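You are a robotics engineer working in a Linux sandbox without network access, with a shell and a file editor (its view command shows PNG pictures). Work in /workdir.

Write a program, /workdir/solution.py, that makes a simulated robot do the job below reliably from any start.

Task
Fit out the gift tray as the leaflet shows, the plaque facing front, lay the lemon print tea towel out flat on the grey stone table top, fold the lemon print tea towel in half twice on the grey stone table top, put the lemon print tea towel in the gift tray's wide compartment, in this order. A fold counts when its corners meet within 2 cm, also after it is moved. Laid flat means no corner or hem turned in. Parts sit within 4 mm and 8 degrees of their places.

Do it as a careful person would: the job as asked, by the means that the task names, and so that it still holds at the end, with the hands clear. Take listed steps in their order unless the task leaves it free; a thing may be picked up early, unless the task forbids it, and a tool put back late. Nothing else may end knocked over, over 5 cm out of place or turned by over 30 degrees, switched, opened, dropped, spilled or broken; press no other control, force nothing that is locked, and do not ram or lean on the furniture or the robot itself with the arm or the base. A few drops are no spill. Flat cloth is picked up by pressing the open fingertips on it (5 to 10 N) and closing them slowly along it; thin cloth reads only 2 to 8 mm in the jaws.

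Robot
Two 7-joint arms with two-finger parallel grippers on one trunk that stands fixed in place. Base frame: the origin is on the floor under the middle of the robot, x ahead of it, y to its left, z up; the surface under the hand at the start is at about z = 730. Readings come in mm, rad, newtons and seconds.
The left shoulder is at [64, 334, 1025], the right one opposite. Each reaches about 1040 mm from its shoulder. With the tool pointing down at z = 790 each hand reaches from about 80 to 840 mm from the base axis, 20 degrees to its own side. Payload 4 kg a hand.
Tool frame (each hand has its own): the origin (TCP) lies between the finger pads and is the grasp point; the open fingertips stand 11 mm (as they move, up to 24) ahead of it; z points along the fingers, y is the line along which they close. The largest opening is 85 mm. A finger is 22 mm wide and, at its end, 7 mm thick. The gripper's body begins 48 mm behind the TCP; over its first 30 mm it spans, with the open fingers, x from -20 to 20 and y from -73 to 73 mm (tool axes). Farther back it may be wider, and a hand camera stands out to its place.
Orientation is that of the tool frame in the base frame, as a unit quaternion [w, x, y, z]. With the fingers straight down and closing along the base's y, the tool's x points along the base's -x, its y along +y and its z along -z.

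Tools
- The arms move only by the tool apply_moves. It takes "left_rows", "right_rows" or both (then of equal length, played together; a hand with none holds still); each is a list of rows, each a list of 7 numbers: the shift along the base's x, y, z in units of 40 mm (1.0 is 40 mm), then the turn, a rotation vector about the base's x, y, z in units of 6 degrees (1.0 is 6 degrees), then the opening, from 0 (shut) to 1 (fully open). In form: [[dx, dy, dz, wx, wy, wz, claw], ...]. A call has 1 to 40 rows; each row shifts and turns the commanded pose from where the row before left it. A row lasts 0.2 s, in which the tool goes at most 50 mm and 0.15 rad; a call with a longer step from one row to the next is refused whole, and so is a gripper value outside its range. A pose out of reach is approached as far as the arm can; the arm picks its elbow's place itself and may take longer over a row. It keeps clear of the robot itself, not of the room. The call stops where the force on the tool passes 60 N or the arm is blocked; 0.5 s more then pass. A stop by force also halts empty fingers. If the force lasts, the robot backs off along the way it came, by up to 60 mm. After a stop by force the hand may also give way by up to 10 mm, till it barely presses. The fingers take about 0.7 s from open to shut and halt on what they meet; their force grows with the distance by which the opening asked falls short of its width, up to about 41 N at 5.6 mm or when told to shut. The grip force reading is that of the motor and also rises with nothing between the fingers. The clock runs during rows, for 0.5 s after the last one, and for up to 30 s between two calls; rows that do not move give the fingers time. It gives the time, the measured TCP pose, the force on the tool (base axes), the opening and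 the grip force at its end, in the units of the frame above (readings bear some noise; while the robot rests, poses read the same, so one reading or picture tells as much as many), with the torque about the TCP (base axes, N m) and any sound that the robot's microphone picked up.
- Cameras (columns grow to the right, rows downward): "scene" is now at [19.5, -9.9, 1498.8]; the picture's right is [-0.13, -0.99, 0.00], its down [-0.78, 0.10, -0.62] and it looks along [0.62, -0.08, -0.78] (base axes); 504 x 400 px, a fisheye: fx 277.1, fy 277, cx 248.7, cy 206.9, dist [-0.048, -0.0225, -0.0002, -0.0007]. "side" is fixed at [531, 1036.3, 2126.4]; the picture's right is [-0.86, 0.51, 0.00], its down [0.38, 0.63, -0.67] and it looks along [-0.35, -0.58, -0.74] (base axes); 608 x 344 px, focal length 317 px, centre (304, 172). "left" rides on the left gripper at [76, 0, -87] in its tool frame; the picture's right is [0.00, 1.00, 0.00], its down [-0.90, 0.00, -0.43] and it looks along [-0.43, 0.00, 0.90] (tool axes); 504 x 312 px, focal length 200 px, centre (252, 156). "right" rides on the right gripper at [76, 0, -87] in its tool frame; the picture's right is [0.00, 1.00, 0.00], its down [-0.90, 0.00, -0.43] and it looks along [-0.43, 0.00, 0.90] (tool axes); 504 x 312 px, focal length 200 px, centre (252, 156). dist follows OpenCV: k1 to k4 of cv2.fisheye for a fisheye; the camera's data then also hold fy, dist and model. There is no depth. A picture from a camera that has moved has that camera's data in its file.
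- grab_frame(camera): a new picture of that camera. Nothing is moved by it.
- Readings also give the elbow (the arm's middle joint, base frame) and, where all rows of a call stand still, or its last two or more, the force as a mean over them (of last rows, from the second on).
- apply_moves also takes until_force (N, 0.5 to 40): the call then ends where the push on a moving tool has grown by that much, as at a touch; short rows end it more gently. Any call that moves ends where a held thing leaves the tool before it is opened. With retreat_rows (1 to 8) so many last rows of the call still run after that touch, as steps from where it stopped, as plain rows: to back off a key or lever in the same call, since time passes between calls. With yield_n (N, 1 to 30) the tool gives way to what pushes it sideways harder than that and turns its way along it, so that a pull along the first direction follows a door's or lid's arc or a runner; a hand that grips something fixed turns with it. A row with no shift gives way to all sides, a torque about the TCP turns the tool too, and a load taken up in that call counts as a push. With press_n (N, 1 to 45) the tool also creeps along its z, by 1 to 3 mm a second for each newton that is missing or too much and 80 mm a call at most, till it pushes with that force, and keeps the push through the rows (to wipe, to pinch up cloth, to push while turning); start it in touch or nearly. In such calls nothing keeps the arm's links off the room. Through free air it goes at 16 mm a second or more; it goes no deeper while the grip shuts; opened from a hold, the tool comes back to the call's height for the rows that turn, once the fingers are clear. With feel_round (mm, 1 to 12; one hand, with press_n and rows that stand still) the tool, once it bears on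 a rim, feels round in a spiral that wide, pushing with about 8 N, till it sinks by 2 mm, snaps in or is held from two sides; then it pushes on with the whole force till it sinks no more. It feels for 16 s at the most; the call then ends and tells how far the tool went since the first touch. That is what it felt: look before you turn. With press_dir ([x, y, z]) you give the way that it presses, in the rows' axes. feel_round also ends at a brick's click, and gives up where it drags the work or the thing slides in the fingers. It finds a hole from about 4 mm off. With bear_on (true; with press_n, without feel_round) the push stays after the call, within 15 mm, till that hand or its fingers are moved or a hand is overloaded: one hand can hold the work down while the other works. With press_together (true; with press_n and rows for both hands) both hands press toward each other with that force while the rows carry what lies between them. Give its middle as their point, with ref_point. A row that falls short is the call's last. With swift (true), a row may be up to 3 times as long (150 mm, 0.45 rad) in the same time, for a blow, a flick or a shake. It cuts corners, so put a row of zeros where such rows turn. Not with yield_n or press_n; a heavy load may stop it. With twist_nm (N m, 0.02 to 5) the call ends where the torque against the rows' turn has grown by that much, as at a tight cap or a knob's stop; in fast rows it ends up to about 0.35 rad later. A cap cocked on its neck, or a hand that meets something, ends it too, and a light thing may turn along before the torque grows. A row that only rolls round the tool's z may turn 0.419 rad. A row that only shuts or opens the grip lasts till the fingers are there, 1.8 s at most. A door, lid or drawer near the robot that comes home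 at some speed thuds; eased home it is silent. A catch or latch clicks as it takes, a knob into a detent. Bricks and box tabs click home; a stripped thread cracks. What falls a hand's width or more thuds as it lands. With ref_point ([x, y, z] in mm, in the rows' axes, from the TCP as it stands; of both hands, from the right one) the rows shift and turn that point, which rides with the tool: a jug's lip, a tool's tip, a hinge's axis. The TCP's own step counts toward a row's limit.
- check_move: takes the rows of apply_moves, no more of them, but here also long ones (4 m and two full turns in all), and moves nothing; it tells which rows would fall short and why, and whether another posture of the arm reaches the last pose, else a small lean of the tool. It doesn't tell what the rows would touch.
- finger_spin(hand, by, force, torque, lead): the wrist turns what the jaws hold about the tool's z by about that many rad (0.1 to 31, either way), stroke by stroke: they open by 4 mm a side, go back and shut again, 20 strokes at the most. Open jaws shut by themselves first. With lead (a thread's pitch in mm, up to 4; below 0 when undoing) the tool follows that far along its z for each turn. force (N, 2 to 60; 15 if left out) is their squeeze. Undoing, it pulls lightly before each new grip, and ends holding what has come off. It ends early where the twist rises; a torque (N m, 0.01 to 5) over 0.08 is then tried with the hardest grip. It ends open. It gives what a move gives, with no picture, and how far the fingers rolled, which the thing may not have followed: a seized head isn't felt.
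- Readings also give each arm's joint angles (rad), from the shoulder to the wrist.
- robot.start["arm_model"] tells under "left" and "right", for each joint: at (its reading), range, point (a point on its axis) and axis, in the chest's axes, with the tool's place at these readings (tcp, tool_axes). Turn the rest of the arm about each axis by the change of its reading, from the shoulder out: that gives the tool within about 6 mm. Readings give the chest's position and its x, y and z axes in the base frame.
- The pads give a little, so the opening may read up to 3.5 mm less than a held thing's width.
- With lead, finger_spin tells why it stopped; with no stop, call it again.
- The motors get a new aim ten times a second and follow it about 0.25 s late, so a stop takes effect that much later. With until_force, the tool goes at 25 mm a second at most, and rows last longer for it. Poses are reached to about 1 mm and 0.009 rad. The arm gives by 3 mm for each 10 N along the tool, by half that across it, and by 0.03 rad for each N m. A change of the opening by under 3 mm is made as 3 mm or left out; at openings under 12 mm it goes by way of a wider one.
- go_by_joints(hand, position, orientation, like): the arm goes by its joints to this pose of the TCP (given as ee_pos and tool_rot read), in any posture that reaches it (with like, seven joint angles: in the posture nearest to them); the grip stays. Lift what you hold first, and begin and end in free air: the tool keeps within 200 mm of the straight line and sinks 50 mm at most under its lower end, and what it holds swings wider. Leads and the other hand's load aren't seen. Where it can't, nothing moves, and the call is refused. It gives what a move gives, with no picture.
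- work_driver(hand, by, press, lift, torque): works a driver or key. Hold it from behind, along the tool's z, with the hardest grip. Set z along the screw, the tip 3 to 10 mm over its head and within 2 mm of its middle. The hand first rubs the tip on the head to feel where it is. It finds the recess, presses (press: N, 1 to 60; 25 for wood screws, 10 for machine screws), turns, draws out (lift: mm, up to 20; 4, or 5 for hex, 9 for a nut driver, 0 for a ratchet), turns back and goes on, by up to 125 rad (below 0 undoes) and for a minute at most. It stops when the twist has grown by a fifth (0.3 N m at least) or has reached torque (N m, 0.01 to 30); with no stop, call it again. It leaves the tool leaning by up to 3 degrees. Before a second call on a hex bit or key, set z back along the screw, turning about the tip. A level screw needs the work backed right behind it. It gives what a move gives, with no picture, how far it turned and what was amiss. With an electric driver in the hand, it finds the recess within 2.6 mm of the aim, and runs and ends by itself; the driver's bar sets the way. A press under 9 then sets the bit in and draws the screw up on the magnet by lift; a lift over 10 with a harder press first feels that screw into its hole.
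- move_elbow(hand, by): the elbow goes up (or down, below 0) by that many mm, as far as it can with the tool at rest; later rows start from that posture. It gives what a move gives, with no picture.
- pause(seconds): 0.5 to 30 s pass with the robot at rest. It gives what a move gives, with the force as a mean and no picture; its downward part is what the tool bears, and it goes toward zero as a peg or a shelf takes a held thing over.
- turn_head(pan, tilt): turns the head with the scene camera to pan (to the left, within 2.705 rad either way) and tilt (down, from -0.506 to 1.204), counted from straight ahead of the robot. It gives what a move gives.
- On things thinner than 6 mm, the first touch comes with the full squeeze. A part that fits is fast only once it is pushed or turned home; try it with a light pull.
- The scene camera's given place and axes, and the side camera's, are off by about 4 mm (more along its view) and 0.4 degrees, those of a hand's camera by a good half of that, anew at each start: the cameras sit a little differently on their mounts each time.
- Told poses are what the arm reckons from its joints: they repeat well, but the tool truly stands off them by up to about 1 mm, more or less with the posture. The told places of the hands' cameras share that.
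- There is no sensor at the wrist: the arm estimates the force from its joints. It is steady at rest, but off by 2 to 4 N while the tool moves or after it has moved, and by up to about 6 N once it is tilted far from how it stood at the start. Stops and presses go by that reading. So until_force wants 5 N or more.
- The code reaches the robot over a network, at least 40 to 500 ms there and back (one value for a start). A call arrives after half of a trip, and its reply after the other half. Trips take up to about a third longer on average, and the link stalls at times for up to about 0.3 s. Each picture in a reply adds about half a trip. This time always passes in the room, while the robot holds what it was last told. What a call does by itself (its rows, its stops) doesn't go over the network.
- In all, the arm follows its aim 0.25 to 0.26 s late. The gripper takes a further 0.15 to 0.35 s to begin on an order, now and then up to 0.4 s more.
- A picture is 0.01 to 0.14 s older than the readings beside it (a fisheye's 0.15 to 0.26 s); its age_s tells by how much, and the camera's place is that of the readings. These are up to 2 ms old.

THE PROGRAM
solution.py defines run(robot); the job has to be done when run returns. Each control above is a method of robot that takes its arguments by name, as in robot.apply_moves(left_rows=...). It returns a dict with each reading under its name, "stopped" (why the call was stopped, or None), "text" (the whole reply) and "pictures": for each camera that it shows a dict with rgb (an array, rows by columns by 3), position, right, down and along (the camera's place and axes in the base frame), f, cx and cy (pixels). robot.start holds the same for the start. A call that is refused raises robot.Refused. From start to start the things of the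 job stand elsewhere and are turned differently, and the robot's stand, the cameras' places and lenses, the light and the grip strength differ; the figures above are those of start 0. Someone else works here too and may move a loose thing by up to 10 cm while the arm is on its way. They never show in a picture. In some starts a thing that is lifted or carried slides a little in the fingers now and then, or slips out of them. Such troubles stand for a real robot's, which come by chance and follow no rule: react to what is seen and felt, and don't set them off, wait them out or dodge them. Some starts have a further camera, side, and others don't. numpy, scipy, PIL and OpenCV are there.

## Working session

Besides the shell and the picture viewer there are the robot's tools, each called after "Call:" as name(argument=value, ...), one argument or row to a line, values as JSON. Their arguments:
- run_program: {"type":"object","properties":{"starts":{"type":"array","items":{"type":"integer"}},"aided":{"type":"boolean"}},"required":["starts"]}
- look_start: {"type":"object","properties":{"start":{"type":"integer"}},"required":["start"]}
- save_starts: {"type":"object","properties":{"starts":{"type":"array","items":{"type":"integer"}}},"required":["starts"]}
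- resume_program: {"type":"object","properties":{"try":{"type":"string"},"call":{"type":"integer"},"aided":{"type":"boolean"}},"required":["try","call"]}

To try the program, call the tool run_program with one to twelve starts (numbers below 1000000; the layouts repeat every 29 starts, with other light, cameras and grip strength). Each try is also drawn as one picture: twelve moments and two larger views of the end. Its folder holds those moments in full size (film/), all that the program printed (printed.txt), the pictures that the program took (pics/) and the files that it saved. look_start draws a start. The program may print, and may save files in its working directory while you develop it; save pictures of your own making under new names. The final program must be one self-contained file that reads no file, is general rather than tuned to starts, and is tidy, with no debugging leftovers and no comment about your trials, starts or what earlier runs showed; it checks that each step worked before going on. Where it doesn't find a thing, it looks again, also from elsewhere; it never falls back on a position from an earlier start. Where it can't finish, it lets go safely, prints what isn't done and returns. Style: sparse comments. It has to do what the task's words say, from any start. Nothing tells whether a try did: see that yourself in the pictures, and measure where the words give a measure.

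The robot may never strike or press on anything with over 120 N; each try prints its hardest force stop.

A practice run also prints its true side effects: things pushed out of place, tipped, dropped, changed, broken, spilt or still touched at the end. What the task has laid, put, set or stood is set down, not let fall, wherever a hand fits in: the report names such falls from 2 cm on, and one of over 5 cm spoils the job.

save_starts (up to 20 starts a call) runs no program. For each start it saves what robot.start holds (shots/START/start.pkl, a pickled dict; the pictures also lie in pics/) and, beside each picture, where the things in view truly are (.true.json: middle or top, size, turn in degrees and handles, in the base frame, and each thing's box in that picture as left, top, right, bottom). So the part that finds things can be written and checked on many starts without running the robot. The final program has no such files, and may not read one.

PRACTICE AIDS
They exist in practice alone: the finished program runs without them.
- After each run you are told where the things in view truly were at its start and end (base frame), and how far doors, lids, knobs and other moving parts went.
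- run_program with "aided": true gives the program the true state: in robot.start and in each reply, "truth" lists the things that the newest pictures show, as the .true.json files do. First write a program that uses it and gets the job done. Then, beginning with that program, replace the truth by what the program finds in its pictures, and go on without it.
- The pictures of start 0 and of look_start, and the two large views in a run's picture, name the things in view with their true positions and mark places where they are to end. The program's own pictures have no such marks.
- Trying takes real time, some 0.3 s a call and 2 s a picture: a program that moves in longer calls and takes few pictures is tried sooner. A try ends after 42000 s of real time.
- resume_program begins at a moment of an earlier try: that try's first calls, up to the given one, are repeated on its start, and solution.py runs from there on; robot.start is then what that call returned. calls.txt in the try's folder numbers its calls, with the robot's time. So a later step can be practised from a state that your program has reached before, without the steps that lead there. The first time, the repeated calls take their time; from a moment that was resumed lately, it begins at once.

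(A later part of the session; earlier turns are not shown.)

```bash
cd /workdir && wc -l solution.py && cat src/[a-z]_*.py > /tmp/final.py && cmp /tmp/final.py solution.py && echo same && grep -n "PATIENCE" solution.py && ls runs | tail -15
```

```text
2666 solution.py
same
1910:PATIENCE = 80 * 60.0
2297:            if self.now["time"] > PATIENCE:
084_start226
084_start227
084_start228
085_start220
085_start229
085_start230
085_start231
085_start232
085_start233
085_start234
085_start235
085_start236
085_start237
085_start238
085_start239
```

```bash
cd /workdir && nproc && for r in 080 081 082 083 084 085; do for d in runs/${r}_*; do t=$(tail -1 $d/calls.txt | cut -c1-60); n=$(ls $d/pics 2>/dev/null | grep -c png); echo "$d $(stat -c %y $d/calls.txt | cut -c12-19) birth $(stat -c %w $d | cut -c12-19) pics $n | $t"; done; done
```

```text
2
runs/080_start181 00:00:00 birth 00:10:42 pics 70 | 847 2142.4 s grab_frame
runs/081_start181 00:00:00 birth 01:58:31 pics 14 | 469 1141.3 s apply_moves
runs/082_start193 00:00:00 birth 02:25:23 pics 79 | 481 1201.2 s grab_frame
runs/082_start194 00:00:00 birth 02:25:23 pics 97 | 581 1372.0 s grab_frame
runs/082_start195 00:00:00 birth 02:25:17 pics 45 | 159 347.3 s grab_frame
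runs/082_start196 00:00:00 birth 02:25:23 pics 85 | 476 1089.6 s grab_frame
runs/082_start197 00:00:00 birth 02:25:21 pics 37 | 161 290.7 s grab_frame
runs/082_start198 00:00:00 birth 02:25:23 pics 55 | 212 569.2 s grab_frame
runs/082_start199 00:00:00 birth 02:24:44 pics 41 | 128 309.3 s apply_moves
runs/082_start200 00:00:00 birth 02:24:41 pics 63 | 432 1243.2 s grab_frame
runs/082_start201 00:00:00 birth 02:24:43 pics 88 | 529 1325.6 s grab_frame
runs/082_start202 00:00:00 birth 02:24:43 pics 67 | 526 1293.1 s grab_frame
runs/082_start203 00:00:00 birth 02:24:44 pics 75 | 470 1235.2 s grab_frame
runs/082_start204 00:00:00 birth 02:24:43 pics 91 | 558 1267.5 s grab_frame
runs/083_start205 00:00:00 birth 04:18:53 pics 57 | 271 653.0 s apply_moves
runs/083_start206 00:00:00 birth 04:18:52 pics 50 | 200 424.1 s grab_frame
runs/083_start207 00:00:00 birth 04:18:52 pics 50 | 172 381.8 s grab_frame
runs/083_start208 00:00:00 birth 04:18:51 pics 67 | 260 616.8 s grab_frame
runs/083_start209 00:00:00 birth 04:18:52 pics 43 | 314 659.7 s move_elbow
runs/083_start210 00:00:00 birth 04:19:21 pics 32 | 163 336.7 s grab_frame
runs/083_start211 00:00:00 birth 04:18:53 pics 49 | 212 522.4 s grab_frame
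runs/083_start212 00:00:00 birth 04:19:23 pics 39 | 232 466.8 s grab_frame
runs/083_start213 00:00:00 birth 04:19:22 pics 37 | 217 431.0 s grab_frame
runs/083_start214 00:00:00 birth 04:19:23 pics 37 | 170 335.7 s grab_frame
runs/083_start215 00:00:00 birth 04:19:23 pics 53 | 193 501.9 s grab_frame
runs/083_start216 00:00:00 birth 04:19:23 pics 46 | 178 368.9 s grab_frame
runs/084_start217 00:00:00 birth 06:05:12 pics 81 | 465 986.4 s grab_frame
runs/084_start218 00:00:00 birth 06:05:11 pics 119 | 724 1704.3 s grab_frame
runs/084_start219 00:00:00 birth 06:04:47 pics 75 | 429 912.7 s grab_frame
runs/084_start220 00:00:00 birth 06:05:12 pics 105 | 762 1917.0 s grab_frame
runs/084_start221 00:00:00 birth 06:04:48 pics 113 | 817 1966.4 s grab_frame
runs/084_start222 00:00:00 birth 06:05:14 pics 124 | 777 2066.2 s grab_frame
runs/084_start223 00:00:00 birth 06:04:47 pics 126 | 809 2042.5 s grab_frame
runs/084_start224 00:00:00 birth 06:05:14 pics 95 | 547 1188.5 s grab_frame
runs/084_start225 00:00:00 birth 06:04:46 pics 87 | 503 1327.4 s grab_frame
runs/084_start226 00:00:00 birth 06:04:47 pics 131 | 829 2002.1 s grab_frame
runs/084_start227 00:00:00 birth 06:05:14 pics 134 | 969 2549.6 s grab_frame
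runs/084_start228 00:00:00 birth 06:04:48 pics 122 | 786 1993.4 s grab_frame
runs/085_start220 00:00:00 birth 09:13:56 pics 144 | 922 2285.8 s grab_frame
runs/085_start229 00:00:00 birth 09:14:28 pics 123 | 764 1951.1 s grab_frame
runs/085_start230 00:00:00 birth 09:14:28 pics 106 | 718 1822.8 s grab_frame
runs/085_start231 00:00:00 birth 09:14:26 pics 158 | 1008 2573.1 s grab_frame
runs/085_start232 00:00:00 birth 09:14:29 pics 123 | 782 1992.5 s grab_frame
runs/085_start233 00:00:00 birth 09:13:56 pics 125 | 841 2044.9 s grab_frame
runs/085_start234 00:00:00 birth 09:13:56 pics 150 | 870 2174.2 s grab_frame
runs/085_start235 00:00:00 birth 09:14:28 pics 101 | 648 1811.5 s grab_frame
runs/085_start236 00:00:00 birth 09:13:57 pics 131 | 771 1759.7 s grab_frame
runs/085_start237 00:00:00 birth 09:13:56 pics 162 | 996 2433.6 s grab_frame
runs/085_start238 00:00:00 birth 09:13:54 pics 114 | 766 2015.7 s grab_frame
runs/085_start239 00:00:00 birth 09:14:28 pics 126 | 845 2328.1 s grab_frame
```

```bash
cd /workdir && cat src/v_fold.py src/z_run.py
```

```text
SLANT, BITE, EAR = 50.0, 24.0, 29.0
CUFF, DEEP_CUFF, STRADDLE = 41.0, 54.0, 78.0
TWO_LAYERS, THREE_LAYERS, FOUR_LAYERS, WAD = 2.2, 2.8, 3.5, 9.5
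HALVED, QUARTERED = (225, 316), (232, 160)
ARC = ((0.9, 0.18), (0.55, 0.56), (0.15, 0.83), (-0.2, 0.8), (-0.55, 0.58), (-0.8, 0.3), (-0.94, 0.11), (-1, -0.03))
WIDE, NOOK = np.array([[-46.0, 0.0, 0.0], [-141.0, -128.0, 0.0]])
INTO_TRAY = ((-70, 215), (0, 210), (14, 178), (2, 135), (-60, 60), (-95, 30))


def leaning(toward, degrees):
    """The lean of a hand whose body tips this way."""
    return np.radians(degrees) * left_of(toward)


class Flap:
    """The half of the once folded towel that is turned over: its hem runs from the folded edge to the open corner."""

    def __init__(self, hem, goal):
        self.hem, self.goal, self.length = hem, goal, norm(hem[1] - hem[0])
        self.along = unit(hem[1] - hem[0])
        self.out = left_of(self.along) * np.sign(left_of(self.along) @ (hem[0] - goal[0]))
        self.yaw = heading(-self.along)

    def astride(self, s, opening, spin=0.0, depth=BITE, height=1.5, slant=SLANT):
        """A slanted pose with one fingertip on the table under the hem."""
        R = joined(self.yaw, leaning(self.out, slant))
        R = turn(R[:, 2], spin * np.sign(np.cross(R[:, 2], UP) @ self.along)) @ R
        up = R[:, 1] * np.sign(R[2, 1])
        nose = self.hem[0] + s * self.along - depth * self.out + (7 * up[2] + 11 * abs(R[2, 0]) + height) * UP
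        return nose + opening / 2 * up - tip_ahead(opening) * R[:, 2], R, opening / JAW

    def across(self, tip):
        """The points of the hem and of the opposite side that lie abreast of a fingertip."""
        share = (tip - self.hem[0]) @ self.along / self.length
        return [ends[0] + share * (ends[1] - ends[0]) for ends in (self.hem, self.goal)]

    def over(self, h, tip, arc, end=None):
        """Stops on the arc that takes a point of the flap to its mirror image, or shifted so that they end above a given point."""
        a, b = self.across(tip)
        radius, leans = (tip - (a + b) / 2) @ unit(a - b), (-30, 0, SLANT) if h == "right" else (-45, 0, 0)
        centre = (a + b) / 2 if end is None else end + radius * unit(a - b)
        return [(centre + radius * x * unit(a - b) + (radius * z + 13) * UP, self.yaw, leaning(self.out, np.interp(x, (-0.8, 0.2, 0.95), leans)))
                for x, z in arc]


class Folder(Spreader):
    """Folds the spread towel twice."""

    pack = None

    def landing(self, place):
        """How far ahead in this frame the hems first come down: a good way back, but on the table."""
        return max(-LONG / 4 - 80, 14 - self.table.into(place.out([[0, -SHORT / 2, 0], [0, SHORT / 2, 0]]))[:, 0].min())

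    def folding_places(self):
        """Places for the first fold, those first where the second is easiest."""
        def strain(place):
            flap = Flap(*(place.out([[LONG / 4, y, 0], [-LONG / 4, y, 0]]) for y in (-SHORT / 2, SHORT / 2)))
            threading = max(self.cost("right", *flap.astride(*stop)[:2], stop[1]) for stop in ((70, 68, 40, -35), (200, 34)))
            turning = self.way_cost({h: flap.over(h, flap.hem[0] - BITE * flap.out + s * flap.along, ARC[::7]) for h, s in zip(HANDS, (22, 200))})
            pinching = self.pinch_cost("left", flap.hem[0] - BITE * flap.out, flap.yaw + 90)[0]
            return turning + threading + pinching + max(self.landing(place) + LONG / 4 + 55, 0) / 40
        places = [Place([x, y, self.floor()], 13) for x in (420, 440, 460, 480) for y in (-35, -10, -60, 15, -80, -100)]
        return sorted((place for place in places if self.has_room(place, -self.landing(place), LONG / 2 + 70, SHORT - 30)), key=strain)[:4]

    def first_fold(self, cloth):
        """Lifted along its middle line, the halves hang evenly and are laid down together; a crimped corner is safer in the lower."""
        corners = cloth.squared()
        a, b, c, d = np.roll(corners, int(norm(corners[0] - corners[1]) < norm(corners[1] - corners[2])), 0)
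        ends, hang = cloth.across((a + b) / 2, (c + d) / 2, INSET + 1), (LONG - PINCH) / 2
        pairs = [pair + 4 * left_of(unit(pair[0] - pair[1])) for pair in (ends, ends[::-1])]
        safer = [pair for pair in pairs if all((tip - cloth.middle) @ left_of(pair[1] - pair[0]) > 0 for tip in self.crimped)]
        lays = [(place, drape(self.landing(place), hang - LONG / 4, hang)) for place in self.folding_places()]
        lift = self.best_lift(safer, lays)[1] or self.best_lift(pairs, lays)[1]
        if lift is None:
            self.loosen(cloth)
            raise Trouble("the hands do not reach the towel together")
        self.pinch_both(lift, (PINCH, 58, 66), (a + d - b - c) / 2 @ unit(ends[1] - ends[0]) + 0.5)
        self.carry(lift.rise(), 24)
        self.carry(lift.onward(), 24)
        self.let_go(HANDS, 26)
        self.pack = lift.place

    def edge_pinch(self, h, edge, out, yaw, cuff):
        """One finger holds the cloth down while the other, rolled down onto the table, pushes its edge in till all layers rise."""
        def pose(gap):
            return self.holding(h, edge + (gap / 2 - cuff) * out, yaw, leaning(out, 3.1 * min(CUFF / cuff, 1)), True)
        self.stand_on({h: pose(cuff + 7)}, cuff + 7)
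        claws = closing(cuff + 7)
        poses = [pose(max(claw * JAW, 6)) for claw in np.r_[claws[0], claws]]
        self.play({h: [(at(p, self.aim[h][0][2]), R, claw) for (p, R), claw in zip(poses, claws)]}, press_n=8, press_dir=DOWN)

    def stand_by(self, flap, h):
        self.travel(h, *flap.astride(75, 68, 40, -40, 30)[:2], self.floor() + 130, 68)

    def trace(self, flap, h, start, end, drawn_in):
        """The other hand lifts the folded corner that it holds till this one has all hems between its fingers; a thick pack
        is first covered by the upper finger. Then the corner is pinned down, and this hand slides along the hems and grips their end."""
        helper, depth = other(h), BITE + 9 + drawn_in
        tip, yaw = at(self.tip(helper), self.floor()), self.yaw(helper)
        lifted = [(tip + (ahead + drawn_in / 3) * flap.along + z * (UP - (15 - drawn_in) / 60 * flap.out), yaw, leaning(-flap.out, lean))
                  for ahead, z, lean in ((1, 25, 5), (17, 64, 22), (7, 38, 22), (1, 12, 21))]
        if drawn_in:
            self.carry({helper: lifted[3:]}, 15)
            self.go(h, *flap.astride(start + 8, JAW, 30, -7, slant=45), step=15)
        self.carry({helper: lifted[bool(drawn_in):2]}, 15)
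        entry = flap.astride(start + 4, JAW, 32, depth - 25) if drawn_in else flap.astride(start, 68, 40, -30)
        self.move({h: [entry, flap.astride(start, 68, 40, depth)]}, step=12)
        self.move({h: [flap.astride(start + 16, 54, 22, depth - 2), flap.astride(start + 26, 36, 0, depth - 6)],
                   **self.posed({helper: lifted[2:]})}, step=8)
        self.touch(helper, self.aim[helper][0] - 20 * UP)
        self.go(h, *flap.astride(end, 34), step=10)
        gaps = [34, 34, 28, 22, 16, 11, 0, 0, 0]
        self.play({h: [(*flap.astride(end, max(a, 3))[:2], b / JAW) for a, b in zip(gaps, gaps[1:])]})

    def has_all(self, flap, h):
        """Whether bare table shows under a slanted hand when it lifts the hems a little."""
        p, under = self.aim[h][0], Place(at(self.tip(h), self.floor()), heading(flap.out))
        self.go(h, p + 24 * UP, step=8)
        colour, seen = Sheet(under, (2, -52), (22, 14), 1.5).draw([self.frame(h)], 2)
        self.go(h, p, step=8)
        light, yellow, _ = tints(colour, 1)
        return (seen & (abs(yellow) > 0.15) & (light > 0.37)).sum() <= 0.15 * seen.sum()

    def brush_off(self, h, way):
        """Opens a hand and topples the ridge that it held this way."""
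        p, R = self.aim[h]
        self.move({h: [(p + s * way + z * UP, R, 30 / JAW) for s, z in ((0, 3), (8, 4), (16, 4), (55, 5), (60, 50))]}, step=12)

    def slip_off(self, h):
        """A slanted hand raises its upper finger and draws back from under the cloth."""
        p, R = self.aim[h]
        up = R[:, 1] * np.sign(R[2, 1])
        steps = ((0.1, 0), (7, 0), (11, 0), (11, 12), (11, 24), (11, 36), (11, 50), (11, 70))
        self.play({h: [(p + rise * up - back * R[:, 2], R, 26 / JAW) for rise, back in steps]})

    def unroll(self, h, way, opening):
        """Opens a hand so that only the rear finger moves, and sweeps what it held flat this way."""
        p, R = self.aim[h]
        rear = (3 - opening / 2) * R[:, 1] * np.sign(R[:, 1] @ way)
        self.play({h: [(p + t * rear, R, opening / JAW) for t in (0.01, 0.7, 1)]})
        self.move({h: [(p + rear + x * way + z * UP, R) for x, z in ((12, 4), (48, 7), (60, 50))]}, step=15)

    def turn_over(self, flap, bite):
        """Just before they come down, the hands see where the corners of the lower half have slid to."""
        tips = {h: self.tip(h) for h in HANDS}
        self.carry({h: flap.over(h, tips[h], ARC[:-2]) for h in HANDS}, 20)
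        corners = dict(zip(HANDS, flap.goal))
        for h in HANDS:
            with suppress(Trouble):
                corners[h] = self.cloth_in([self.frame(h)], corners[h], 80).outermost(corners[h], -SIDE[h] * flap.along - flap.out, 50)
        lower = Flap([corners[h] for h in HANDS], flap.hem)
        end = lower.length - min((flap.hem[1] - tips["right"]) @ flap.along, 30) + 1
        spots = {"left": (max(24, end - norm(tips["left"] - tips["right"]) - 4), CUFF - 5), "right": (end, bite)}
        self.carry({h: flap.over(h, tips[h], ARC[-2:], lower.hem[0] + s * lower.along - depth * lower.out) for h, (s, depth) in spots.items()}, 15)
        self.unroll("left", lower.out, 38)
        self.unroll("right", lower.out, 26)

    def folded(self, size, slack, bulge=13):
        """Checks the towel's shape and that its top layer reaches the open corners."""
        cloth = self.view_bed(self.pack.origin, 380)
        if not cloth.is_oblong(size, bulge) or max(map(cloth.recess, (0, 3) if size == HALVED else (3,))) > slack:
            raise Trouble("the corners of the fold do not meet")
        return cloth

    def take_corner(self, slack):
        """Gives the flap as it lies once the right hand has both its layers close to their corner, and how deep it has them."""
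        for attempt in range(4):
            a, b, c, d = self.folded(HALVED, slack + 4 * attempt, 28 if attempt else 13).squared()
            flap, width = Flap([b, a], [c, d]), norm(a - d)
            self.stand_by(flap, "right")
            self.edge_pinch("left", b - BITE * flap.out, -flap.along, flap.yaw + 90, DEEP_CUFF)
            if FOUR_LAYERS * (attempt < 2) < self.width("left") < WAD + 2 * attempt:
                self.trace(flap, "right", DEEP_CUFF + 18, flap.length - EAR, 0)
            self.brush_off("left", -flap.along)
            if TWO_LAYERS < self.width("right") < WAD:
                cloth = self.cloth_seen("left", (a + b + 2 * (c + d)) / 6, 330, self.pack.yaw + np.array([0, 20]), False)
                _, b, c, d = cloth.squared()
                sides = [unit(cloth.rim(d + (width - clear) * unit(b - c), unit(c - d)) - d) for clear in (65, 90)]
                flap, tip = Flap([b, d + width * max(sides, key=lambda side: side @ (d - c))], [c, d]), self.tip("right")
                if (flap.hem[1] - tip) @ flap.along < EAR + 7 + attempt:
                    return flap, (cloth.rim(tip + 30 * flap.out - 50 * flap.along, -flap.out) - tip) @ flap.out
            if self.width("right") < 20:
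                self.slip_off("right")
        raise Trouble("the fingers do not get both layers of the towel")

    def second_fold(self, slack):
        flap, bite = self.take_corner(slack)
        self.edge_pinch("left", flap.hem[0] + 22 * flap.along, flap.out, flap.yaw, CUFF)
        self.turn_over(flap, np.clip(bite - 6, 8, 34))
        self.pack = Place(sum(flap.goal) / 2 + SHORT / 4 * flap.out, heading(flap.out))


class Packer(Folder):
    """Lays the folded towel in the tray, which is slid within reach of both hands for that."""

    def __init__(self, robot):
        super().__init__(robot)
        self.homes, self.served = {}, False

    def clear_bed(self):
        self.homes = {"tray": self.tray, "board": self.board}
        self.shift_board(self.table.inner([625, self.table.into(self.board.origin)[1], 0], -90))

    def swivel(self, cloth):
        """Turns the folded towel under the fingertips till the left hand gets at its hems."""
        middle = cloth.box()[0]
        goal = Place(at([max(middle.origin[0], 465), middle.origin[1]], self.floor()), -17)
        (p, R), (q, S) = (self.holding("right", at(place.origin, self.floor() - TIP + tip_ahead(JAW)), place.yaw + 90, level=True)
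                          for place in (middle, goal))
        self.stand_on({"right": (p, R)}, JAW)
        self.move({"right": [(self.aim["right"][0] + q - p, S)]}, step=8, swing=3, press_n=5, press_dir=DOWN)
        self.go("right", self.aim["right"][0] + 60 * UP)
        self.pack = goal

    def squeeze(self, h, spot, yaw):
        """The fingers stand on the table on both sides of a corner and push its edges together, so that all layers rise."""
        p, R = self.pinch_cost(h, spot, yaw, STRADDLE)[1]
        self.stand_on({h: (p, R)}, STRADDLE)
        opening = STRADDLE
        for attempt in range(3):
            claws, height = np.repeat(closing(opening), 2)[1:-3], self.aim[h][0][2] - tip_ahead(opening)
            with suppress(Slipped):
                return self.play({h: [(at(p, height + tip_ahead(gap)), R, claw) for gap, claw in zip(np.r_[opening, opening, claws * JAW], claws)]},
                                 press_n=6, press_dir=DOWN)
            opening = self.width(h)

    def take_pack(self, slack):
        """The right hand takes the folded corner, the left all four open ones."""
        for attempt in range(4):
            a, b, c, d = self.folded(QUARTERED, slack, 30).squared()
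            flap = Flap([c, d], [b, a])
            inward = unit(flap.along - flap.out)
            self.stand_by(flap, "left")
            with suppress(Slipped):
                self.squeeze("right", c + (26 + 2 * attempt) * inward, heading(-inward))
                if self.width("right") > THREE_LAYERS:
                    self.trace(flap, "left", 62, flap.length - EAR - 7, 15)
                    if self.has_all(flap, "left") and self.width("left") > FOUR_LAYERS and self.width("right") > THREE_LAYERS:
                        return flap
            self.let_go(["right"], 50, 50)
            self.slip_off("left")
        raise Trouble("the fingers do not get all layers of the folded towel")

    def serving(self, span):
        """The stops at which the hands, this far apart on the hems, lay the towel down from the divider on."""
        tray = self.tray
        return {"left": [(tray.out([x, 7 - span / 2, z]), tray.yaw + 90, leaning(-tray.R[:, 0], 40)) for x, z in INTO_TRAY],
                "right": [(tray.out([x, 7 + span / 2, z]), tray.yaw + 135, UPRIGHT) for x, z in INTO_TRAY]}

    def lift_in(self, flap):
        tips = {h: self.tip(h) for h in HANDS}
        place, _, rim = self.tray_by_rim(self.gaze(self.tray.origin))
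        if rim.mean() > 0.38 and norm(place.origin - self.tray.origin) > 22:
            self.set_tray(place)
        ways = self.serving(norm((tips["left"] - tips["right"])[:2]))
        self.carry({h: [(tips[h] - x * flap.out + z * UP, self.yaw(h), leaning(flap.out, lean * (h == "left")))
                        for x, z, lean in ((4, 30, SLANT), (55, 140, 40), (110, 205, 40))] + ways[h][:2] for h in HANDS}, 22)
        self.carry({h: way[2:] for h, way in ways.items()}, 15)
        self.slip_off("left")
        self.let_go(HANDS, 44)

    def view_tray(self, spot=WIDE):
        """The towel as seen from above this spot of the tray, and how far each point lies from the wide compartment's middle."""
        self.withdraw()
        self.wait("left")
        pic = self.look("right", self.tray.out(spot), 350, self.tray.yaw + np.array([90, 75, 105]))
        sheet = Sheet(self.tray, (-330, -260), (200, 260), 1.5)
        cloth = Cloth(sheet, *sheet.draw([unburnt(pic)], 12), True)
        return cloth, abs(self.tray.into(sheet.points) - WIDE)[..., :2]

    def lies_neatly(self, slack):
        cloth, off = self.view_tray()
        inside, misfit = (off[cloth.mask] < (103, 136)).all(1).mean(), abs(np.sort(cloth.box()[1])[::-1] - QUARTERED) * (1, 1.8)
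        cloth, _ = self.view_tray(0.8 * NOOK)
        corner = np.linalg.norm(cloth.quad() - self.tray.out(NOOK), axis=1).argmin()
        return inside > 0.9 and max(cloth.recess(corner), *misfit) < slack

    def stow(self, slack):
        self.swivel(self.folded(QUARTERED, slack + 1, 18))
        self.served = True
        self.find_tray()
        if self.way_cost(self.serving(175)) > 0.75:
            self.shift_tray(Place([470, -420, self.floor()], -90))
        self.lift_in(self.take_pack(slack + 2))
        if not self.lies_neatly(slack + 2):
            raise Trouble("the towel does not lie neatly in the wide compartment")

    def take_out(self):
        """Clears the wide compartment and the table for a new start."""
        for attempt in range(3):
            with suppress(Trouble):
                cloth, off = self.view_tray()
                depth = cloth.depth * (off < (60, 70)).all(-1)
                if depth.max() < 15:
                    break
                spot = cloth.sheet.points.reshape(-1, 3)[depth.argmax()] + (TRAY_FLOOR + 5) * UP
                self.pinch({"right": self.holding("right", spot, self.tray.yaw + 90, level=True)}, PINCH)
                self.draw_out("right")
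        self.return_tray()

    def return_tray(self):
        self.shift_tray(self.homes["tray"])
        self.served = False

    def pack_towel(self):
        """Whatever does not come out neat is spread out and folded again."""
        for slack in (16, 16, 16, 17, 17, 18, 19, 20, 20, 20):
            try:
                self.put_down()
                if self.served:
                    self.take_out()
                self.first_fold(self.spread())
                self.second_fold(slack)
                return self.stow(slack)
            except Lost:
                raise
            except Trouble as trouble:
                last = trouble
        raise last

    def tidy(self):
        self.return_tray()
        self.shift_board(self.homes["board"])
        for h in HANDS:
            self.park(h, 30)


def run(robot):
    job = Packer(robot)
    steps = [("fit out the tray", job.fit_out), ("make room on the table", job.clear_bed),
             ("lay out the towel, fold it twice and put it in the tray", job.pack_towel), ("slide the tray and the board back", job.tidy)]
    try:
        while steps:
            steps[0][1]()
            del steps[0]
    except (Trouble, robot.Refused) as trouble:
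        print(f"Not done: {'; '.join(name for name, _ in steps)} ({trouble}).")
        for step in (job.put_down, job.return_tray) if job.homes else (job.clear_hands,) if job.table else ():
            with suppress(Trouble, robot.Refused):
                step()
```

```bash
cd /workdir && cat src/u_towel.py
```

```text
PINCH, CRIMP, RIDGE = 50.0, 40.0, 19.0
PATIENCE = 80 * 60.0


def closing(opening):
    """Claw values that shut slowly, and at the last in one step."""
    return np.minimum(np.r_[opening, np.linspace(opening, 11, int(opening / 4.5)), 0, 0, 0], opening) / JAW


def drape(start, end, hang):
    """(ahead, height) for fingertips that draw what hangs under them over the table till it lies."""
    drag = end - start - hang
    return [(start, hang + 50), (start + 5, hang + 22), (start + max(0.8 * drag + 8, 70), hang - 22),
            (end - 0.5 * hang, 0.48 * hang), (end - 40, 32), (end - 12, 14), (end, 5)]


def sweep(end, flap):
    """The last of a drape with a flap ahead of the fingers: back while that comes down, then on again."""
    return [(end - 0.35 * flap, flap + 14), (end - 0.9 * flap - 10, 0.62 * flap), (end - 1.5 * flap - 12, 8), (end, 7)]


class Lift:
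    """Both hands go up from their pinches, swing round, and follow a path (ahead, height) in a frame."""

    def __init__(self, tips, yaws, swing, place, path):
        self.tips, self.yaws, self.swing, self.place, self.path = tips, yaws, swing, place, path
        self.top = place.out([path[0][0], 0, path[0][1]])
        self.middle = (tips["left"] + tips["right"]) / 2

    def stops(self, span, centres):
        arms = {h: tip - self.middle if span is None else unit(tip - self.middle) * span / 2 for h, tip in self.tips.items()}
        return {h: [(centre + turn(UP, turned) @ arms[h], self.yaws[h] + turned, UPRIGHT) for centre, turned in centres] for h in HANDS}

    def rise(self, span=None, shares=(0.05, 0.35, 0.65, 0.95, 1)):
        return self.stops(span, [(self.middle + t * (self.top - self.middle) * UP, 0) for t in shares])

    def onward(self, span=None):
        way = at(self.top - self.middle, 0)
        shares = np.sin(np.linspace(0, np.pi / 2, int(max(norm(way) / 19, abs(self.swing) / 4.5, 3)))) ** 2
        centres = [(self.top - (1 - t) * way, t * self.swing) for t in shares]
        centres += [(self.place.out([ahead, 0, height]), self.swing) for ahead, height in self.path[:1] * 7 + self.path]
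        return self.stops(span, centres)


class Clother(Slider):
    """Pinches, carries and lays down cloth."""

    def front(self, u, shift=0.0, low=60.0, high=345.0, yaw=0.0):
        """A place on the table in front of the robot, as far as these bounds along the table allow."""
        return self.table.inner([u, np.clip(self.table.into([460, 0, 0])[1] + shift, low, high), 0], yaw)

    @property
    def bed(self):
        return self.front(230)

    def wait(self, h):
        """Holds a hand up beside the bed, over the table."""
        spot = self.bed.out([60, SIDE[h] * 340, 300])
        self.travel(h, *self.holding(h, spot, self.arm[h].azimuth(spot)), self.floor() + 200, JAW)

    def cloth_in(self, pics, around=0, radius=np.inf):
        sheet = Sheet(self.table, (-40, -340), (620, 640), 1.5)
        allowed = (self.room(sheet.points + 2 * UP) > 0) | (self.table.into(sheet.points)[..., 0] < 1)
        allowed &= np.linalg.norm(sheet.points - around, axis=-1) < radius
        return Cloth(sheet, *sheet.draw([unburnt(pic) for pic in pics], 3), allowed)

    def cloth_seen(self, h, target, distance, yaws, whole=True):
        """Looks at the towel from above; from further places too if the whole is wanted and some is not clear."""
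        pics, cloth = [], None
        for attempt in range(4):
            pics.append(self.look(h, target, distance, yaws))
            try:
                cloth = self.cloth_in(pics)
            except Trouble:
                target = self.bed.out([0, 220 * (-1) ** attempt, 0])
                continue
            rim = near(cloth.mask, 4) & (cloth.depth < 6)
            hidden = rim & (~cloth.seen | (cloth.sheet.glare(cloth.colour) > 1.17) & (attempt == 0))
            if hidden.sum() < 25 or not whole:
                break
            target = self.bed.into(cloth.sheet.points[blobs(hidden)[0]].mean(0))
            target = self.bed.out(np.clip(target, [-110, -220, 0], [210, 160, 0]))
        if cloth is None:
            raise Trouble("the towel is not found")
        return cloth

    def view_bed(self, target=None, distance=440.0):
        self.withdraw()
        self.wait("left")
        return self.cloth_seen("right", self.bed.origin if target is None else target, distance, self.bed.yaw + np.array([0, -15, 15]))

    def holding(self, h, tip, yaw, lean=UPRIGHT, level=False):
        """The pose with the fingertips at a point; level keeps both tips equally high."""
        R = joined(yaw, lean)
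        p, R = self.arm[h].eased(tip, R, TIP, R[:, 1] if level else None, 50 if level else 76)
        if not level and tip[2] < self.floor() + 12:
            even = self.holding(h, tip, yaw, R[:, 1] * (R[:, 1] @ lean), True)
            if self.arm[h].strain(*even) < 0.8 and even[1][2, 0] > -0.5:
                return even
        low = p[2] + TIP * R[2, 2] - 11 * abs(R[2, 0]) - 7 * abs(R[2, 1]) - self.floor()
        return p + max(0, -low) * UP, R

    def tip(self, h):
        p, R = self.aim[h]
        return p + TIP * R[:, 2]

    def yaw(self, h):
        return split(self.aim[h][1])[0]

    def pinch_cost(self, h, tip, yaw, opening=PINCH):
        p, R = self.holding(h, at(tip, self.floor()), yaw, level=True)
        if R[2, 0] < -0.5:
            return np.inf, (p, R)
        return self.cost(h, p, R, opening, room=15) + 3 * (1 + R[2, 2]), (p, R)

    def aside(self, h, p, R):
        """A pose above this one and off to the hand's own side, clear of the other arm."""
        tip = at(p + TIP * R[:, 2], self.floor() + 110) + [0, 110 * SIDE[h], 0]
        return self.dodged(h, *self.holding(h, tip, split(R)[0]))

    def approach(self, poses, opening, gap=20.0):
        crowded = len(poses) == 2 and self.apart(poses) < 140 and max(norm(self.pos(h) - p) for h, (p, _) in poses.items()) > 70
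        for h, (p, R) in poses.items():
            stop = self.aside(h, p, R) if crowded else (p + gap * UP, R)
            self.travel(h, *stop, self.floor() + 130 * (norm(self.pos(h) - p) > 70), opening)
            self.raise_elbow(h, 25 if crowded else 60)
        if crowded and self.move({h: [(p + z * UP, R) for z in (90, gap)] for h, (p, R) in poses.items()}):
            raise Trouble("the hands do not get to the towel together")

    def withdraw(self):
        if self.apart(self.aim) < 140:
            self.move({h: [self.aside(h, *self.aim[h])] for h in HANDS})

    def stand_on(self, poses, opening):
        self.approach(poses, opening, 28)
        for h, (p, _) in poses.items():
            self.touch(h, p - 14 * UP)

    def pinch(self, poses, opening):
        self.stand_on(poses, opening)
        self.gather(poses, opening)

    def gather(self, poses, opening):
        """Shuts the fingers along the cloth; folds that spring out of them do not matter."""
        for attempt in range(3):
            with suppress(Slipped):
                return self.play({h: [(at(p, self.aim[h][0][2]), R, claw) for claw in closing(opening)] for h, (p, R) in poses.items()},
                                 press_n=8, press_dir=DOWN)
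            opening = min(map(self.width, poses))

    def let_go(self, hands, opening=PINCH, rise=90.0):
        with suppress(Slipped):
            self.grip(hands, opening, rows=2)
        with suppress(Slipped):
            self.move({h: [(self.aim[h][0] + z * UP, None) for z in (15, rise)] for h in hands}, step=25)

    def paired(self, stops):
        """Poses for both hands at their stops, leant apart as far as is needed to keep the arms clear of each other."""
        sideways = 3 * ramp(stops[0][0][2] - self.floor(), 50, 150)
        axis, options = left_of(unit(unit(stops[0][0] - stops[1][0]) + [0, sideways, 0])), []
        for angle in np.radians(range(0, 28, 3)):
            poses = {h: self.holding(h, tip, yaw, lean + SIDE[h] * angle * axis) for h, (tip, yaw, lean) in zip(HANDS, stops)}
            options.append((self.apart(poses), poses))
            if options[-1][0] > 38:
                break
        return max(options, key=lambda option: option[0])[1]

    def posed(self, ways):
        if len(ways) == 1:
            return {h: [self.holding(h, *stop) for stop in way] for h, way in ways.items()}
        pairs = [self.paired(stops) for stops in zip(ways["left"], ways["right"])]
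        return {h: [poses[h] for poses in pairs] for h in HANDS}

    def carry(self, ways, step=30.0, **options):
        """Moves fingertips that hold cloth through lists of (point, yaw, lean)."""
        stopped = self.move(self.posed(ways), step=step, **options)
        if min(self.width(h) for h in ways) < 0.4:
            raise Slipped("the towel slips out of the fingers")
        if stopped and not options:
            raise Trouble("the arms do not get through with the towel: " + stopped)
        return stopped

    def way_cost(self, ways):
        """Counts strain, lack of room, and how far the hands have to lean otherwise than wanted, most of all near the table."""
        poses, cost = self.posed(ways), 0
        for h in HANDS:
            for (p, R), (tip, yaw, lean) in zip(poses[h], ways[h]):
                off = (1 - R[:, 2] @ joined(yaw, lean)[:, 2]) * (12 if tip[2] < self.floor() + 60 else 2)
                cost = max(cost, self.cost(h, p, R, 10, room=15 - 11 * bool(lean.any())) + off)
        gap = min(self.apart(dict(zip(HANDS, pair))) for pair in zip(*poses.values()))
        return cost + (np.inf if gap < 25 else max(0, 1 - gap / 60))

    def best_lift(self, pairs, lays, span=None):
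        """The easiest way to lift by one of these pairs of points and to lay down by one of these (frame, path), with its cost.
        A pair's first point comes to lie on the frame's left."""
        lifts, best = [], (np.inf, None)
        for pair, hands in product(pairs, (HANDS, HANDS[::-1])):
            tips, ridge = dict(zip(hands, pair)), heading(pair[0] - pair[1])
            for sides in ((0, 180), (180, 180), (0, 0), (180, 0)):
                yaws = dict(zip(hands, ridge + np.array(sides)))
                costs, poses = zip(*(self.pinch_cost(h, tips[h], yaws[h]) for h in HANDS))
                for rank, (place, path) in enumerate(lays if self.apart(dict(zip(HANDS, poses))) > 20 else []):
                    lift = Lift(tips, yaws, wrap(place.yaw + 90 - ridge), place, path)
                    ways = {h: lift.rise()[h][1:3] + way[:1] + way[::-4] for h, way in lift.onward(span).items()}
                    twist = max(abs(wrap(yaw - self.arm[h].azimuth(p))) for h in HANDS for p, yaw, _ in ways[h])
                    lifts.append((sum(costs) + rank / 20 + (twist / 140) ** 8 + 20 * (twist > 150) + abs(lift.swing) / 300, lift, ways))
        for cost, lift, ways in sorted(lifts, key=lambda option: option[0]):
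            if cost < best[0]:
                best = min(best, (cost + self.way_cost(ways), lift), key=lambda option: option[0])
        return best

    def pinch_both(self, lift, openings, shear=0.0):
        """Pinches with both hands, and anew with one that holds too little. Jaws set askew take a shear out of the cloth."""
        hands = HANDS[::-1]
        for opening in openings:
            skew = np.clip(np.degrees(shear / (opening + 7)), -15, 15)
            self.pinch({h: self.pinch_cost(h, lift.tips[h], lift.yaws[h] - skew)[1] for h in hands}, opening)
            hands = [h for h in hands if self.width(h) < 1.5]
            if not hands:
                return
            self.let_go(hands, opening, rise=28)
        raise Trouble("the fingers get no hold on the towel")

    def draw_out(self, h):
        """Lifts what one hand holds and draws it out along the table."""
        arm, tip, place = self.arm[h], self.tip(h), self.front(190, yaw=90 * SIDE[h])
        free = [ahead for ahead in range(-230, 231, 10) if self.room(place.out([ahead, 0, 2])) > 60 or abs(ahead) < 100]
        out, twist = at(tip - arm.shoulder, 0), np.clip(wrap(self.yaw(h) - arm.azimuth(tip)), -120, 120)
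        stops = [at(tip + t * unit(out) * max(400 - norm(out), 0), max(tip[2], self.floor() + z)) for t, z in ((0, 40), (0.3, 200), (1, 430))]
        stops += [place.out([ahead, 0, z]) for ahead, z in drape(free[0], free[-1], free[-1] - free[0] - 60)]
        self.carry({h: [(p, arm.azimuth(p) + twist, UPRIGHT) for p in stops]}, 40)
        self.let_go([h])

    def holders(self):
        self.aim = {h: self.pose(h) for h in HANDS}
        return [h for h in HANDS if 0.4 < self.width(h) < 20]

    def put_down(self):
        """Sets down whatever cloth a hand still holds."""
        self.holders()
        low = [h for h in HANDS if self.tip(h)[2] < self.floor() + 160 and self.room(at(self.tip(h), self.floor())) > 30]
        if low:
            with suppress(Slipped):
                self.move({h: [(self.pos(h) - max(self.tip(h)[2] - self.floor() - 25, 0) * UP, None)] for h in low}, step=25)
            self.let_go(low)
        if len(self.holders()) == 1:
            with suppress(Trouble):
                h, = self.holders()
                self.wait(other(h))
                self.draw_out(h)
        tips = {h: self.tip(h) for h in self.holders()}
        if tips:
            middle = self.bed.into(np.mean(list(tips.values()), 0))
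            shift, high = self.bed.R @ (np.clip(middle, -60, 60) - middle), max(middle[2], 220)
            with suppress(Trouble):
                self.carry({h: [(at(tip + t * shift, self.floor() + z), self.yaw(h), UPRIGHT) for t, z in ((0, high), (1, high), (1, 25))]
                            for h, tip in tips.items()})
            self.let_go(list(tips))


class Spreader(Clother):
    """Spreads the towel: hung from a line near one end, as on a clothesline, it is drawn over the table and laid down."""

    def has_room(self, place, behind, length, width):
        """Whether a cloth lies on the table there, with nothing in its way from this far behind its middle."""
        lying = self.table.into(place.out(grid_of((-length / 2, length / 2), (-width / 2, width / 2), (0,))))
        swept = place.out(grid_of(np.linspace(-behind, length / 2, 9), np.linspace(-width / 2, width / 2, 7), (2,)))
        return lying[:, 0].min() > 15 and lying[:, 1].max() < TABLE_HALF - 20 and self.room(swept, ("tray", "board", "leaflet")).min() > 12

    def lays(self, line):
        held = max(line.flap, 30)
        start, end = -line.length / 2 - 75, line.length / 2 - held
        path = drape(start, end, line.length - held - RIDGE)
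        if line.flap:
            path = [stop for stop in path if stop[1] > line.flap + 10] + sweep(end, line.flap - RIDGE)
        yaws = (90, -90) if line.length == LONG else (0, 180)
        places = [self.front(240 if yaw == 0 else 205, shift, yaw=yaw) for shift in (0, 50, -50, 100) for yaw in yaws]
        return [(place, path) for place in places if self.has_room(place, -start, line.length, line.width)][:6]

    def next_lay(self, cloth, flip):
        """The best line that both hands reach and the lift by it, if there is one."""
        best = (np.inf, None)
        for line in sorted([*cloth.hem_lines(), *cloth.tip_lines(PINCH)], key=lambda line: line.cost)[:8]:
            if flip:
                line.flip()
            if line.cost + 0.5 < best[0]:
                cost, lift = self.best_lift(line.pairs, self.lays(line), line.width - 2 * INSET)
                best = min(best, (line.cost + cost / 2, (line, lift)), key=lambda option: option[0])
        return best[1]

    def lay_anew(self, line, lift):
        self.pinch_both(lift, (PINCH, 58))
        self.carry(lift.rise(), 40)
        span, whole = norm(np.subtract(*line.ends)), line.width - 2 * INSET - 3
        if span < whole - 5:
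            taut = self.carry(lift.rise(whole, shares=(1,)), 10, until_force=7)
            span = norm(self.tip("left") - self.tip("right")) - 5 * bool(taut)
        self.carry(lift.onward(span))
        self.let_go(HANDS)

    def smooth(self, slack, ends):
        """Draws a pleat out, if both hands reach it, with shut fingers that slide on the cloth once it is taut."""
        pull, options = unit(ends[0] - ends[1]) * (slack / 2 + 7), []
        for hands, sides in product((HANDS, HANDS[::-1]), product((90, -90), repeat=2)):
            ways = {h: [(at(end + t * sense * pull, self.floor()), heading(pull) + side, UPRIGHT) for t in (0, 1)]
                    for h, end, sense, side in zip(hands, ends, (1, -1), sides)}
            twist = sum(abs(wrap(way[0][1] - self.arm[h].azimuth(way[0][0]))) for h, way in ways.items())
            options.append((self.way_cost(ways) + twist / 400, ways))
        cost, ways = min(options, key=lambda option: option[0])
        if cost == np.inf:
            return False
        poses = self.posed(ways)
        self.stand_on({h: poses[h][0] for h in HANDS[::-1]}, 0)
        self.move({h: [self.aim[h], (self.aim[h][0] + b[0] - a[0], b[1])] for h, (a, b) in poses.items()}, step=6, press_n=6, press_dir=DOWN)
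        self.move({h: [(self.aim[h][0] + 70 * UP, None)] for h in HANDS}, step=25)
        return True

    def loosen(self, cloth):
        """Hangs the towel from one hand and draws it out along the table."""
        options = []
        for nook, h, side in product(cloth.tips, HANDS, range(0, 360, 45)):
            yaw = heading(nook.inward) + side
            tip = cloth.room_for(nook.tip, direction(yaw + 90), PINCH)
            cost, pose = self.pinch_cost(h, tip, yaw)
            twist = wrap(yaw - self.arm[h].azimuth(tip))
            options.append((cost + norm(tip - nook.tip) / 30 + (twist / 90) ** 2 - 2 * nook.true, h, pose))
        cost, h, pose = min(options, key=lambda option: option[0])
        if cost == np.inf:
            raise Lost("the towel lies out of reach")
        self.park(other(h), 30)
        self.pinch({h: pose}, PINCH)
        self.draw_out(h)

    def mitre(self, pic, place):
        """Where the hems at a corner would meet, and how far behind that, along the diagonal, the cloth begins."""
        sheet = Sheet(place, (-45, -130), (150, 130), 1)
        cloth = Cloth(sheet, *sheet.draw([unburnt(pic)], 2), self.room(sheet.points + 2 * UP, ("tray", "board")) > 0)
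        x, y, _ = place.into(cloth.outline).T
        hems = [(x - side * y)[(abs(side * y - 36) < 22) & (x < 95)] for side in (1, -1)]
        if not all(map(len, hems)):
            raise Trouble("the corner is not in view")
        a, b = (np.percentile(hem, 25) for hem in hems)
        return place.out([(a + b) / 2, (b - a) / 2, 0]), x[abs(y) < 42].min() - (a + b) / 2

    def curl(self, place):
        """Looks at a corner from outside, where it seems the blunter the more it stands up."""
        hands = HANDS if self.bed.into(place.origin)[1] > 0 else HANDS[::-1]
        for (back, swing), h in product(((115, 0), (115, 28), (115, -28), (115, 55), (115, -55), (50, 0), (0, 0)), hands):
            with suppress(Trouble):
                yaw = place.yaw + swing
                view = h, place.origin - back * direction(yaw), 185, yaw + np.array([90, -90])
                if norm((self.view_pose(*view)[0] - self.arm[other(h)].shoulder)[:2]) > 190:
                    self.park(other(h), 30)
                    return self.mitre(self.look(*view), place)
        return place.origin, 0.0

    def crimp(self, tip, inward, stroke):
        """Strokes a standing corner out and pinches it, so that its crease is bent the other way."""
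        spot, options = tip + (CRIMP / 2 + 11) * inward, []
        for h, yaw in product(HANDS, heading(inward) + np.array([90, -90])):
            cost, pose = self.pinch_cost(h, spot, yaw, CRIMP)
            options.append((cost + (wrap(yaw - self.arm[h].azimuth(spot)) / 150) ** 2, h, pose))
        cost, h, (p, R) = min(options, key=lambda option: option[0])
        if cost < np.inf:
            self.park(other(h), 30)
            self.stand_on({h: (p + stroke * inward, R)}, CRIMP)
            p = at(p, self.aim[h][0][2])
            self.move({h: [(p + 4 * UP + s * inward, R) for s in (stroke, 0)]}, step=8)
            self.touch(h, p - 10 * UP)
            self.gather({h: (p, R)}, CRIMP)
            self.let_go([h], CRIMP)
            self.crimped.append(tip)

    def uncurl(self, place, slack):
        """Tells whether this corner lies flat in the end. One that curls under only gets worse by crimping."""
        last = np.inf
        for most in slack + np.array([10, 13, 14, 14]):
            tip, blunt = self.curl(place)
            if blunt < most or blunt > last + 2:
                break
            self.crimp(tip, place.R[:, 0], max(2 * blunt + 5, 35))
            last = blunt
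        return blunt < most

    def spread(self):
        """Where a corner stays turned in, the towel is laid on its other face, so that the fingers get at that corner."""
        best = idle = pulls = stale = flips = 0
        for attempt in range(70):
            if self.now["time"] > PATIENCE:
                raise Lost("it takes too long")
            cloth, slack, self.crimped = self.view_bed(), 10 + attempt / 5 + 3 * pulls, []
            try:
                if cloth.is_smooth(slack) and (cloth.shows_all(17) or flips):
                    flat = all(self.uncurl(place, 2 * flips) for place in sorted(cloth.mitres(), key=lambda place: -place.origin[1]))
                    cloth, stale = self.view_bed(), stale if flat else 2
                    if flat and cloth.is_smooth(slack + 4) and cloth.shows_all(12):
                        return cloth
                if cloth.is_open() and pulls < 3 and not cloth.is_smooth(slack) and self.smooth(*cloth.gathers()):
                    pulls += 1
                    continue
                share, pulls = cloth.area / (LONG * SHORT), 0
                best, idle = (share, 0) if share > min(best + 0.05, 0.72) else (best, idle + 1)
                flip = share > 0.72 and stale == 2
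                stale, flips = (stale + 1) % 3 * (share > 0.72), flips + flip
                lay = idle < 1 + (share > 0.31) + (len(cloth.corners) > 2) and self.next_lay(cloth, flip)
                if lay:
                    self.lay_anew(*lay)
                else:
                    best = 0
                    self.loosen(cloth)
            except Lost:
                raise
            except Trouble:
                self.put_down()
        raise Lost("the towel does not come to lie flat")
```

```bash
cd /workdir && cat fk2.py | head -80 && cat ex.sh && cat x31.py && ls -la --time-style=full-iso src_085 src_084 src_083 src_082 2>/dev/null | grep -E "v_fold|^src" ; ls -la --time-style=full-iso x_.py x31.py
```

```text
"""runs the towel part of solution.py (a resume build) against the kinematic stand-in"""
from fake import *
os.makedirs('/tmp/fk',exist_ok=True); os.chdir('/tmp/fk')
G=runpy.run_path('/workdir/solution.py'); G=G['resumed'].__globals__; S=G['STATE']; form=[(240,0),(157,225)]
b=Bot(S['s']%29,lambda b:form); b.go_by_joints=lambda **a:b.reply(); am=b.apply_moves
def moves(**a):
    am(**a)
    for h in lib.HANDS: b.now[h+'_gripper_width']=max(b.now[h+'_gripper_width'],4.1)
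    return b.reply(stopped='touch' if a.get('until_force',99)<10 else None)
b.apply_moves=moves
G['TRUTH']['towel']=dict(name='towel',own_corners=np.zeros((4,3)),lies_open=0,top_z=0)
class Z(G['Y']):
    def view_bed(s,t=None,*a):
        form[0]=b.table.into(s.bed.origin if t is None else t)[:2]
        if t is None: form[1]=(157,225) if s.n>3 else (157,212) if s.n>1 else (90,150)
        return super().view_bed(t,*a)
    def folded(s,size,*a): form[1]=np.array(size)/2; return super().folded(size,*a)
    def view_tray(s): form[0]=b.table.into(s.tray.out([-46,0,0]))[:2]; return super().view_tray()
    def find_tray(s): pass
    def slide(s,*a): return G['Slider'].slide(s,*a)
g=G['resumed'](b,Z); g.homes={'tray':g.tray,'board':g.board}; g.verbose=1
try:
    g.pack_towel(); g.take_out(); g.loosen(g.view_bed()); g.unwind('left',0); g.wait('left'); g.wait('right'); g.grip(lib.HANDS,0); g.put_down(); g.wait('left'); g.grip('left',0); g.put_down(); g.tidy()
finally: print(''.join(l[:90].rstrip()+'\n' for l in open('out.txt') if l[:3] not in('   ',)))
(cat xy.py $1; echo "PARAMS=$2") > x_.py; python3 build.py x_.py $3 $4 && python3 -m py_compile solution.py
@guarded
def run(robot):
    g=Y(robot)
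    try:
        g.fit_out(); P('TOWEL'); g.clear_bed(); g.towel=1
    except Trouble as e:
        P('TOWEL'); P('TRAY FAILED',e,'c=%d'%len(LOG)); return
    try: g.pack_towel(); P('STOWED c=%d r=%.0f'%(len(LOG),time.time()-T0))
    except (Trouble,Late) as e:
        P('FAILED',repr(e)); return
    try: g.tidy(); P('DONE c=%d r=%.0f'%(len(LOG),time.time()-T0))
    except Trouble as e: P('TIDY FAILED',e)
    g.gaze(g.tray.origin); P('END gap',gaps(g)[-1],I(plc(thing(g,'wooden gift')).into(cor(g))))
src_082:
-rw-r--r--  1 agent agent 17236 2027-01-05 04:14:27.516443670 +0000 v_fold.py
src_083:
-rw-r--r--  1 agent agent 17236 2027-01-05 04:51:10.498080024 +0000 v_fold.py
src_084:
-rw-r--r--  1 agent agent 17718 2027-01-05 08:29:00.471907871 +0000 v_fold.py
src_085:
-rw-r--r--  1 agent agent 18189 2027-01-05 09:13:21.429952305 +0000 v_fold.py
-rw-r--r-- 1 agent agent  545 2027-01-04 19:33:25.684855817 +0000 x31.py
-rw-r--r-- 1 agent agent 3025 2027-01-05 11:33:56.268268502 +0000 x_.py
```

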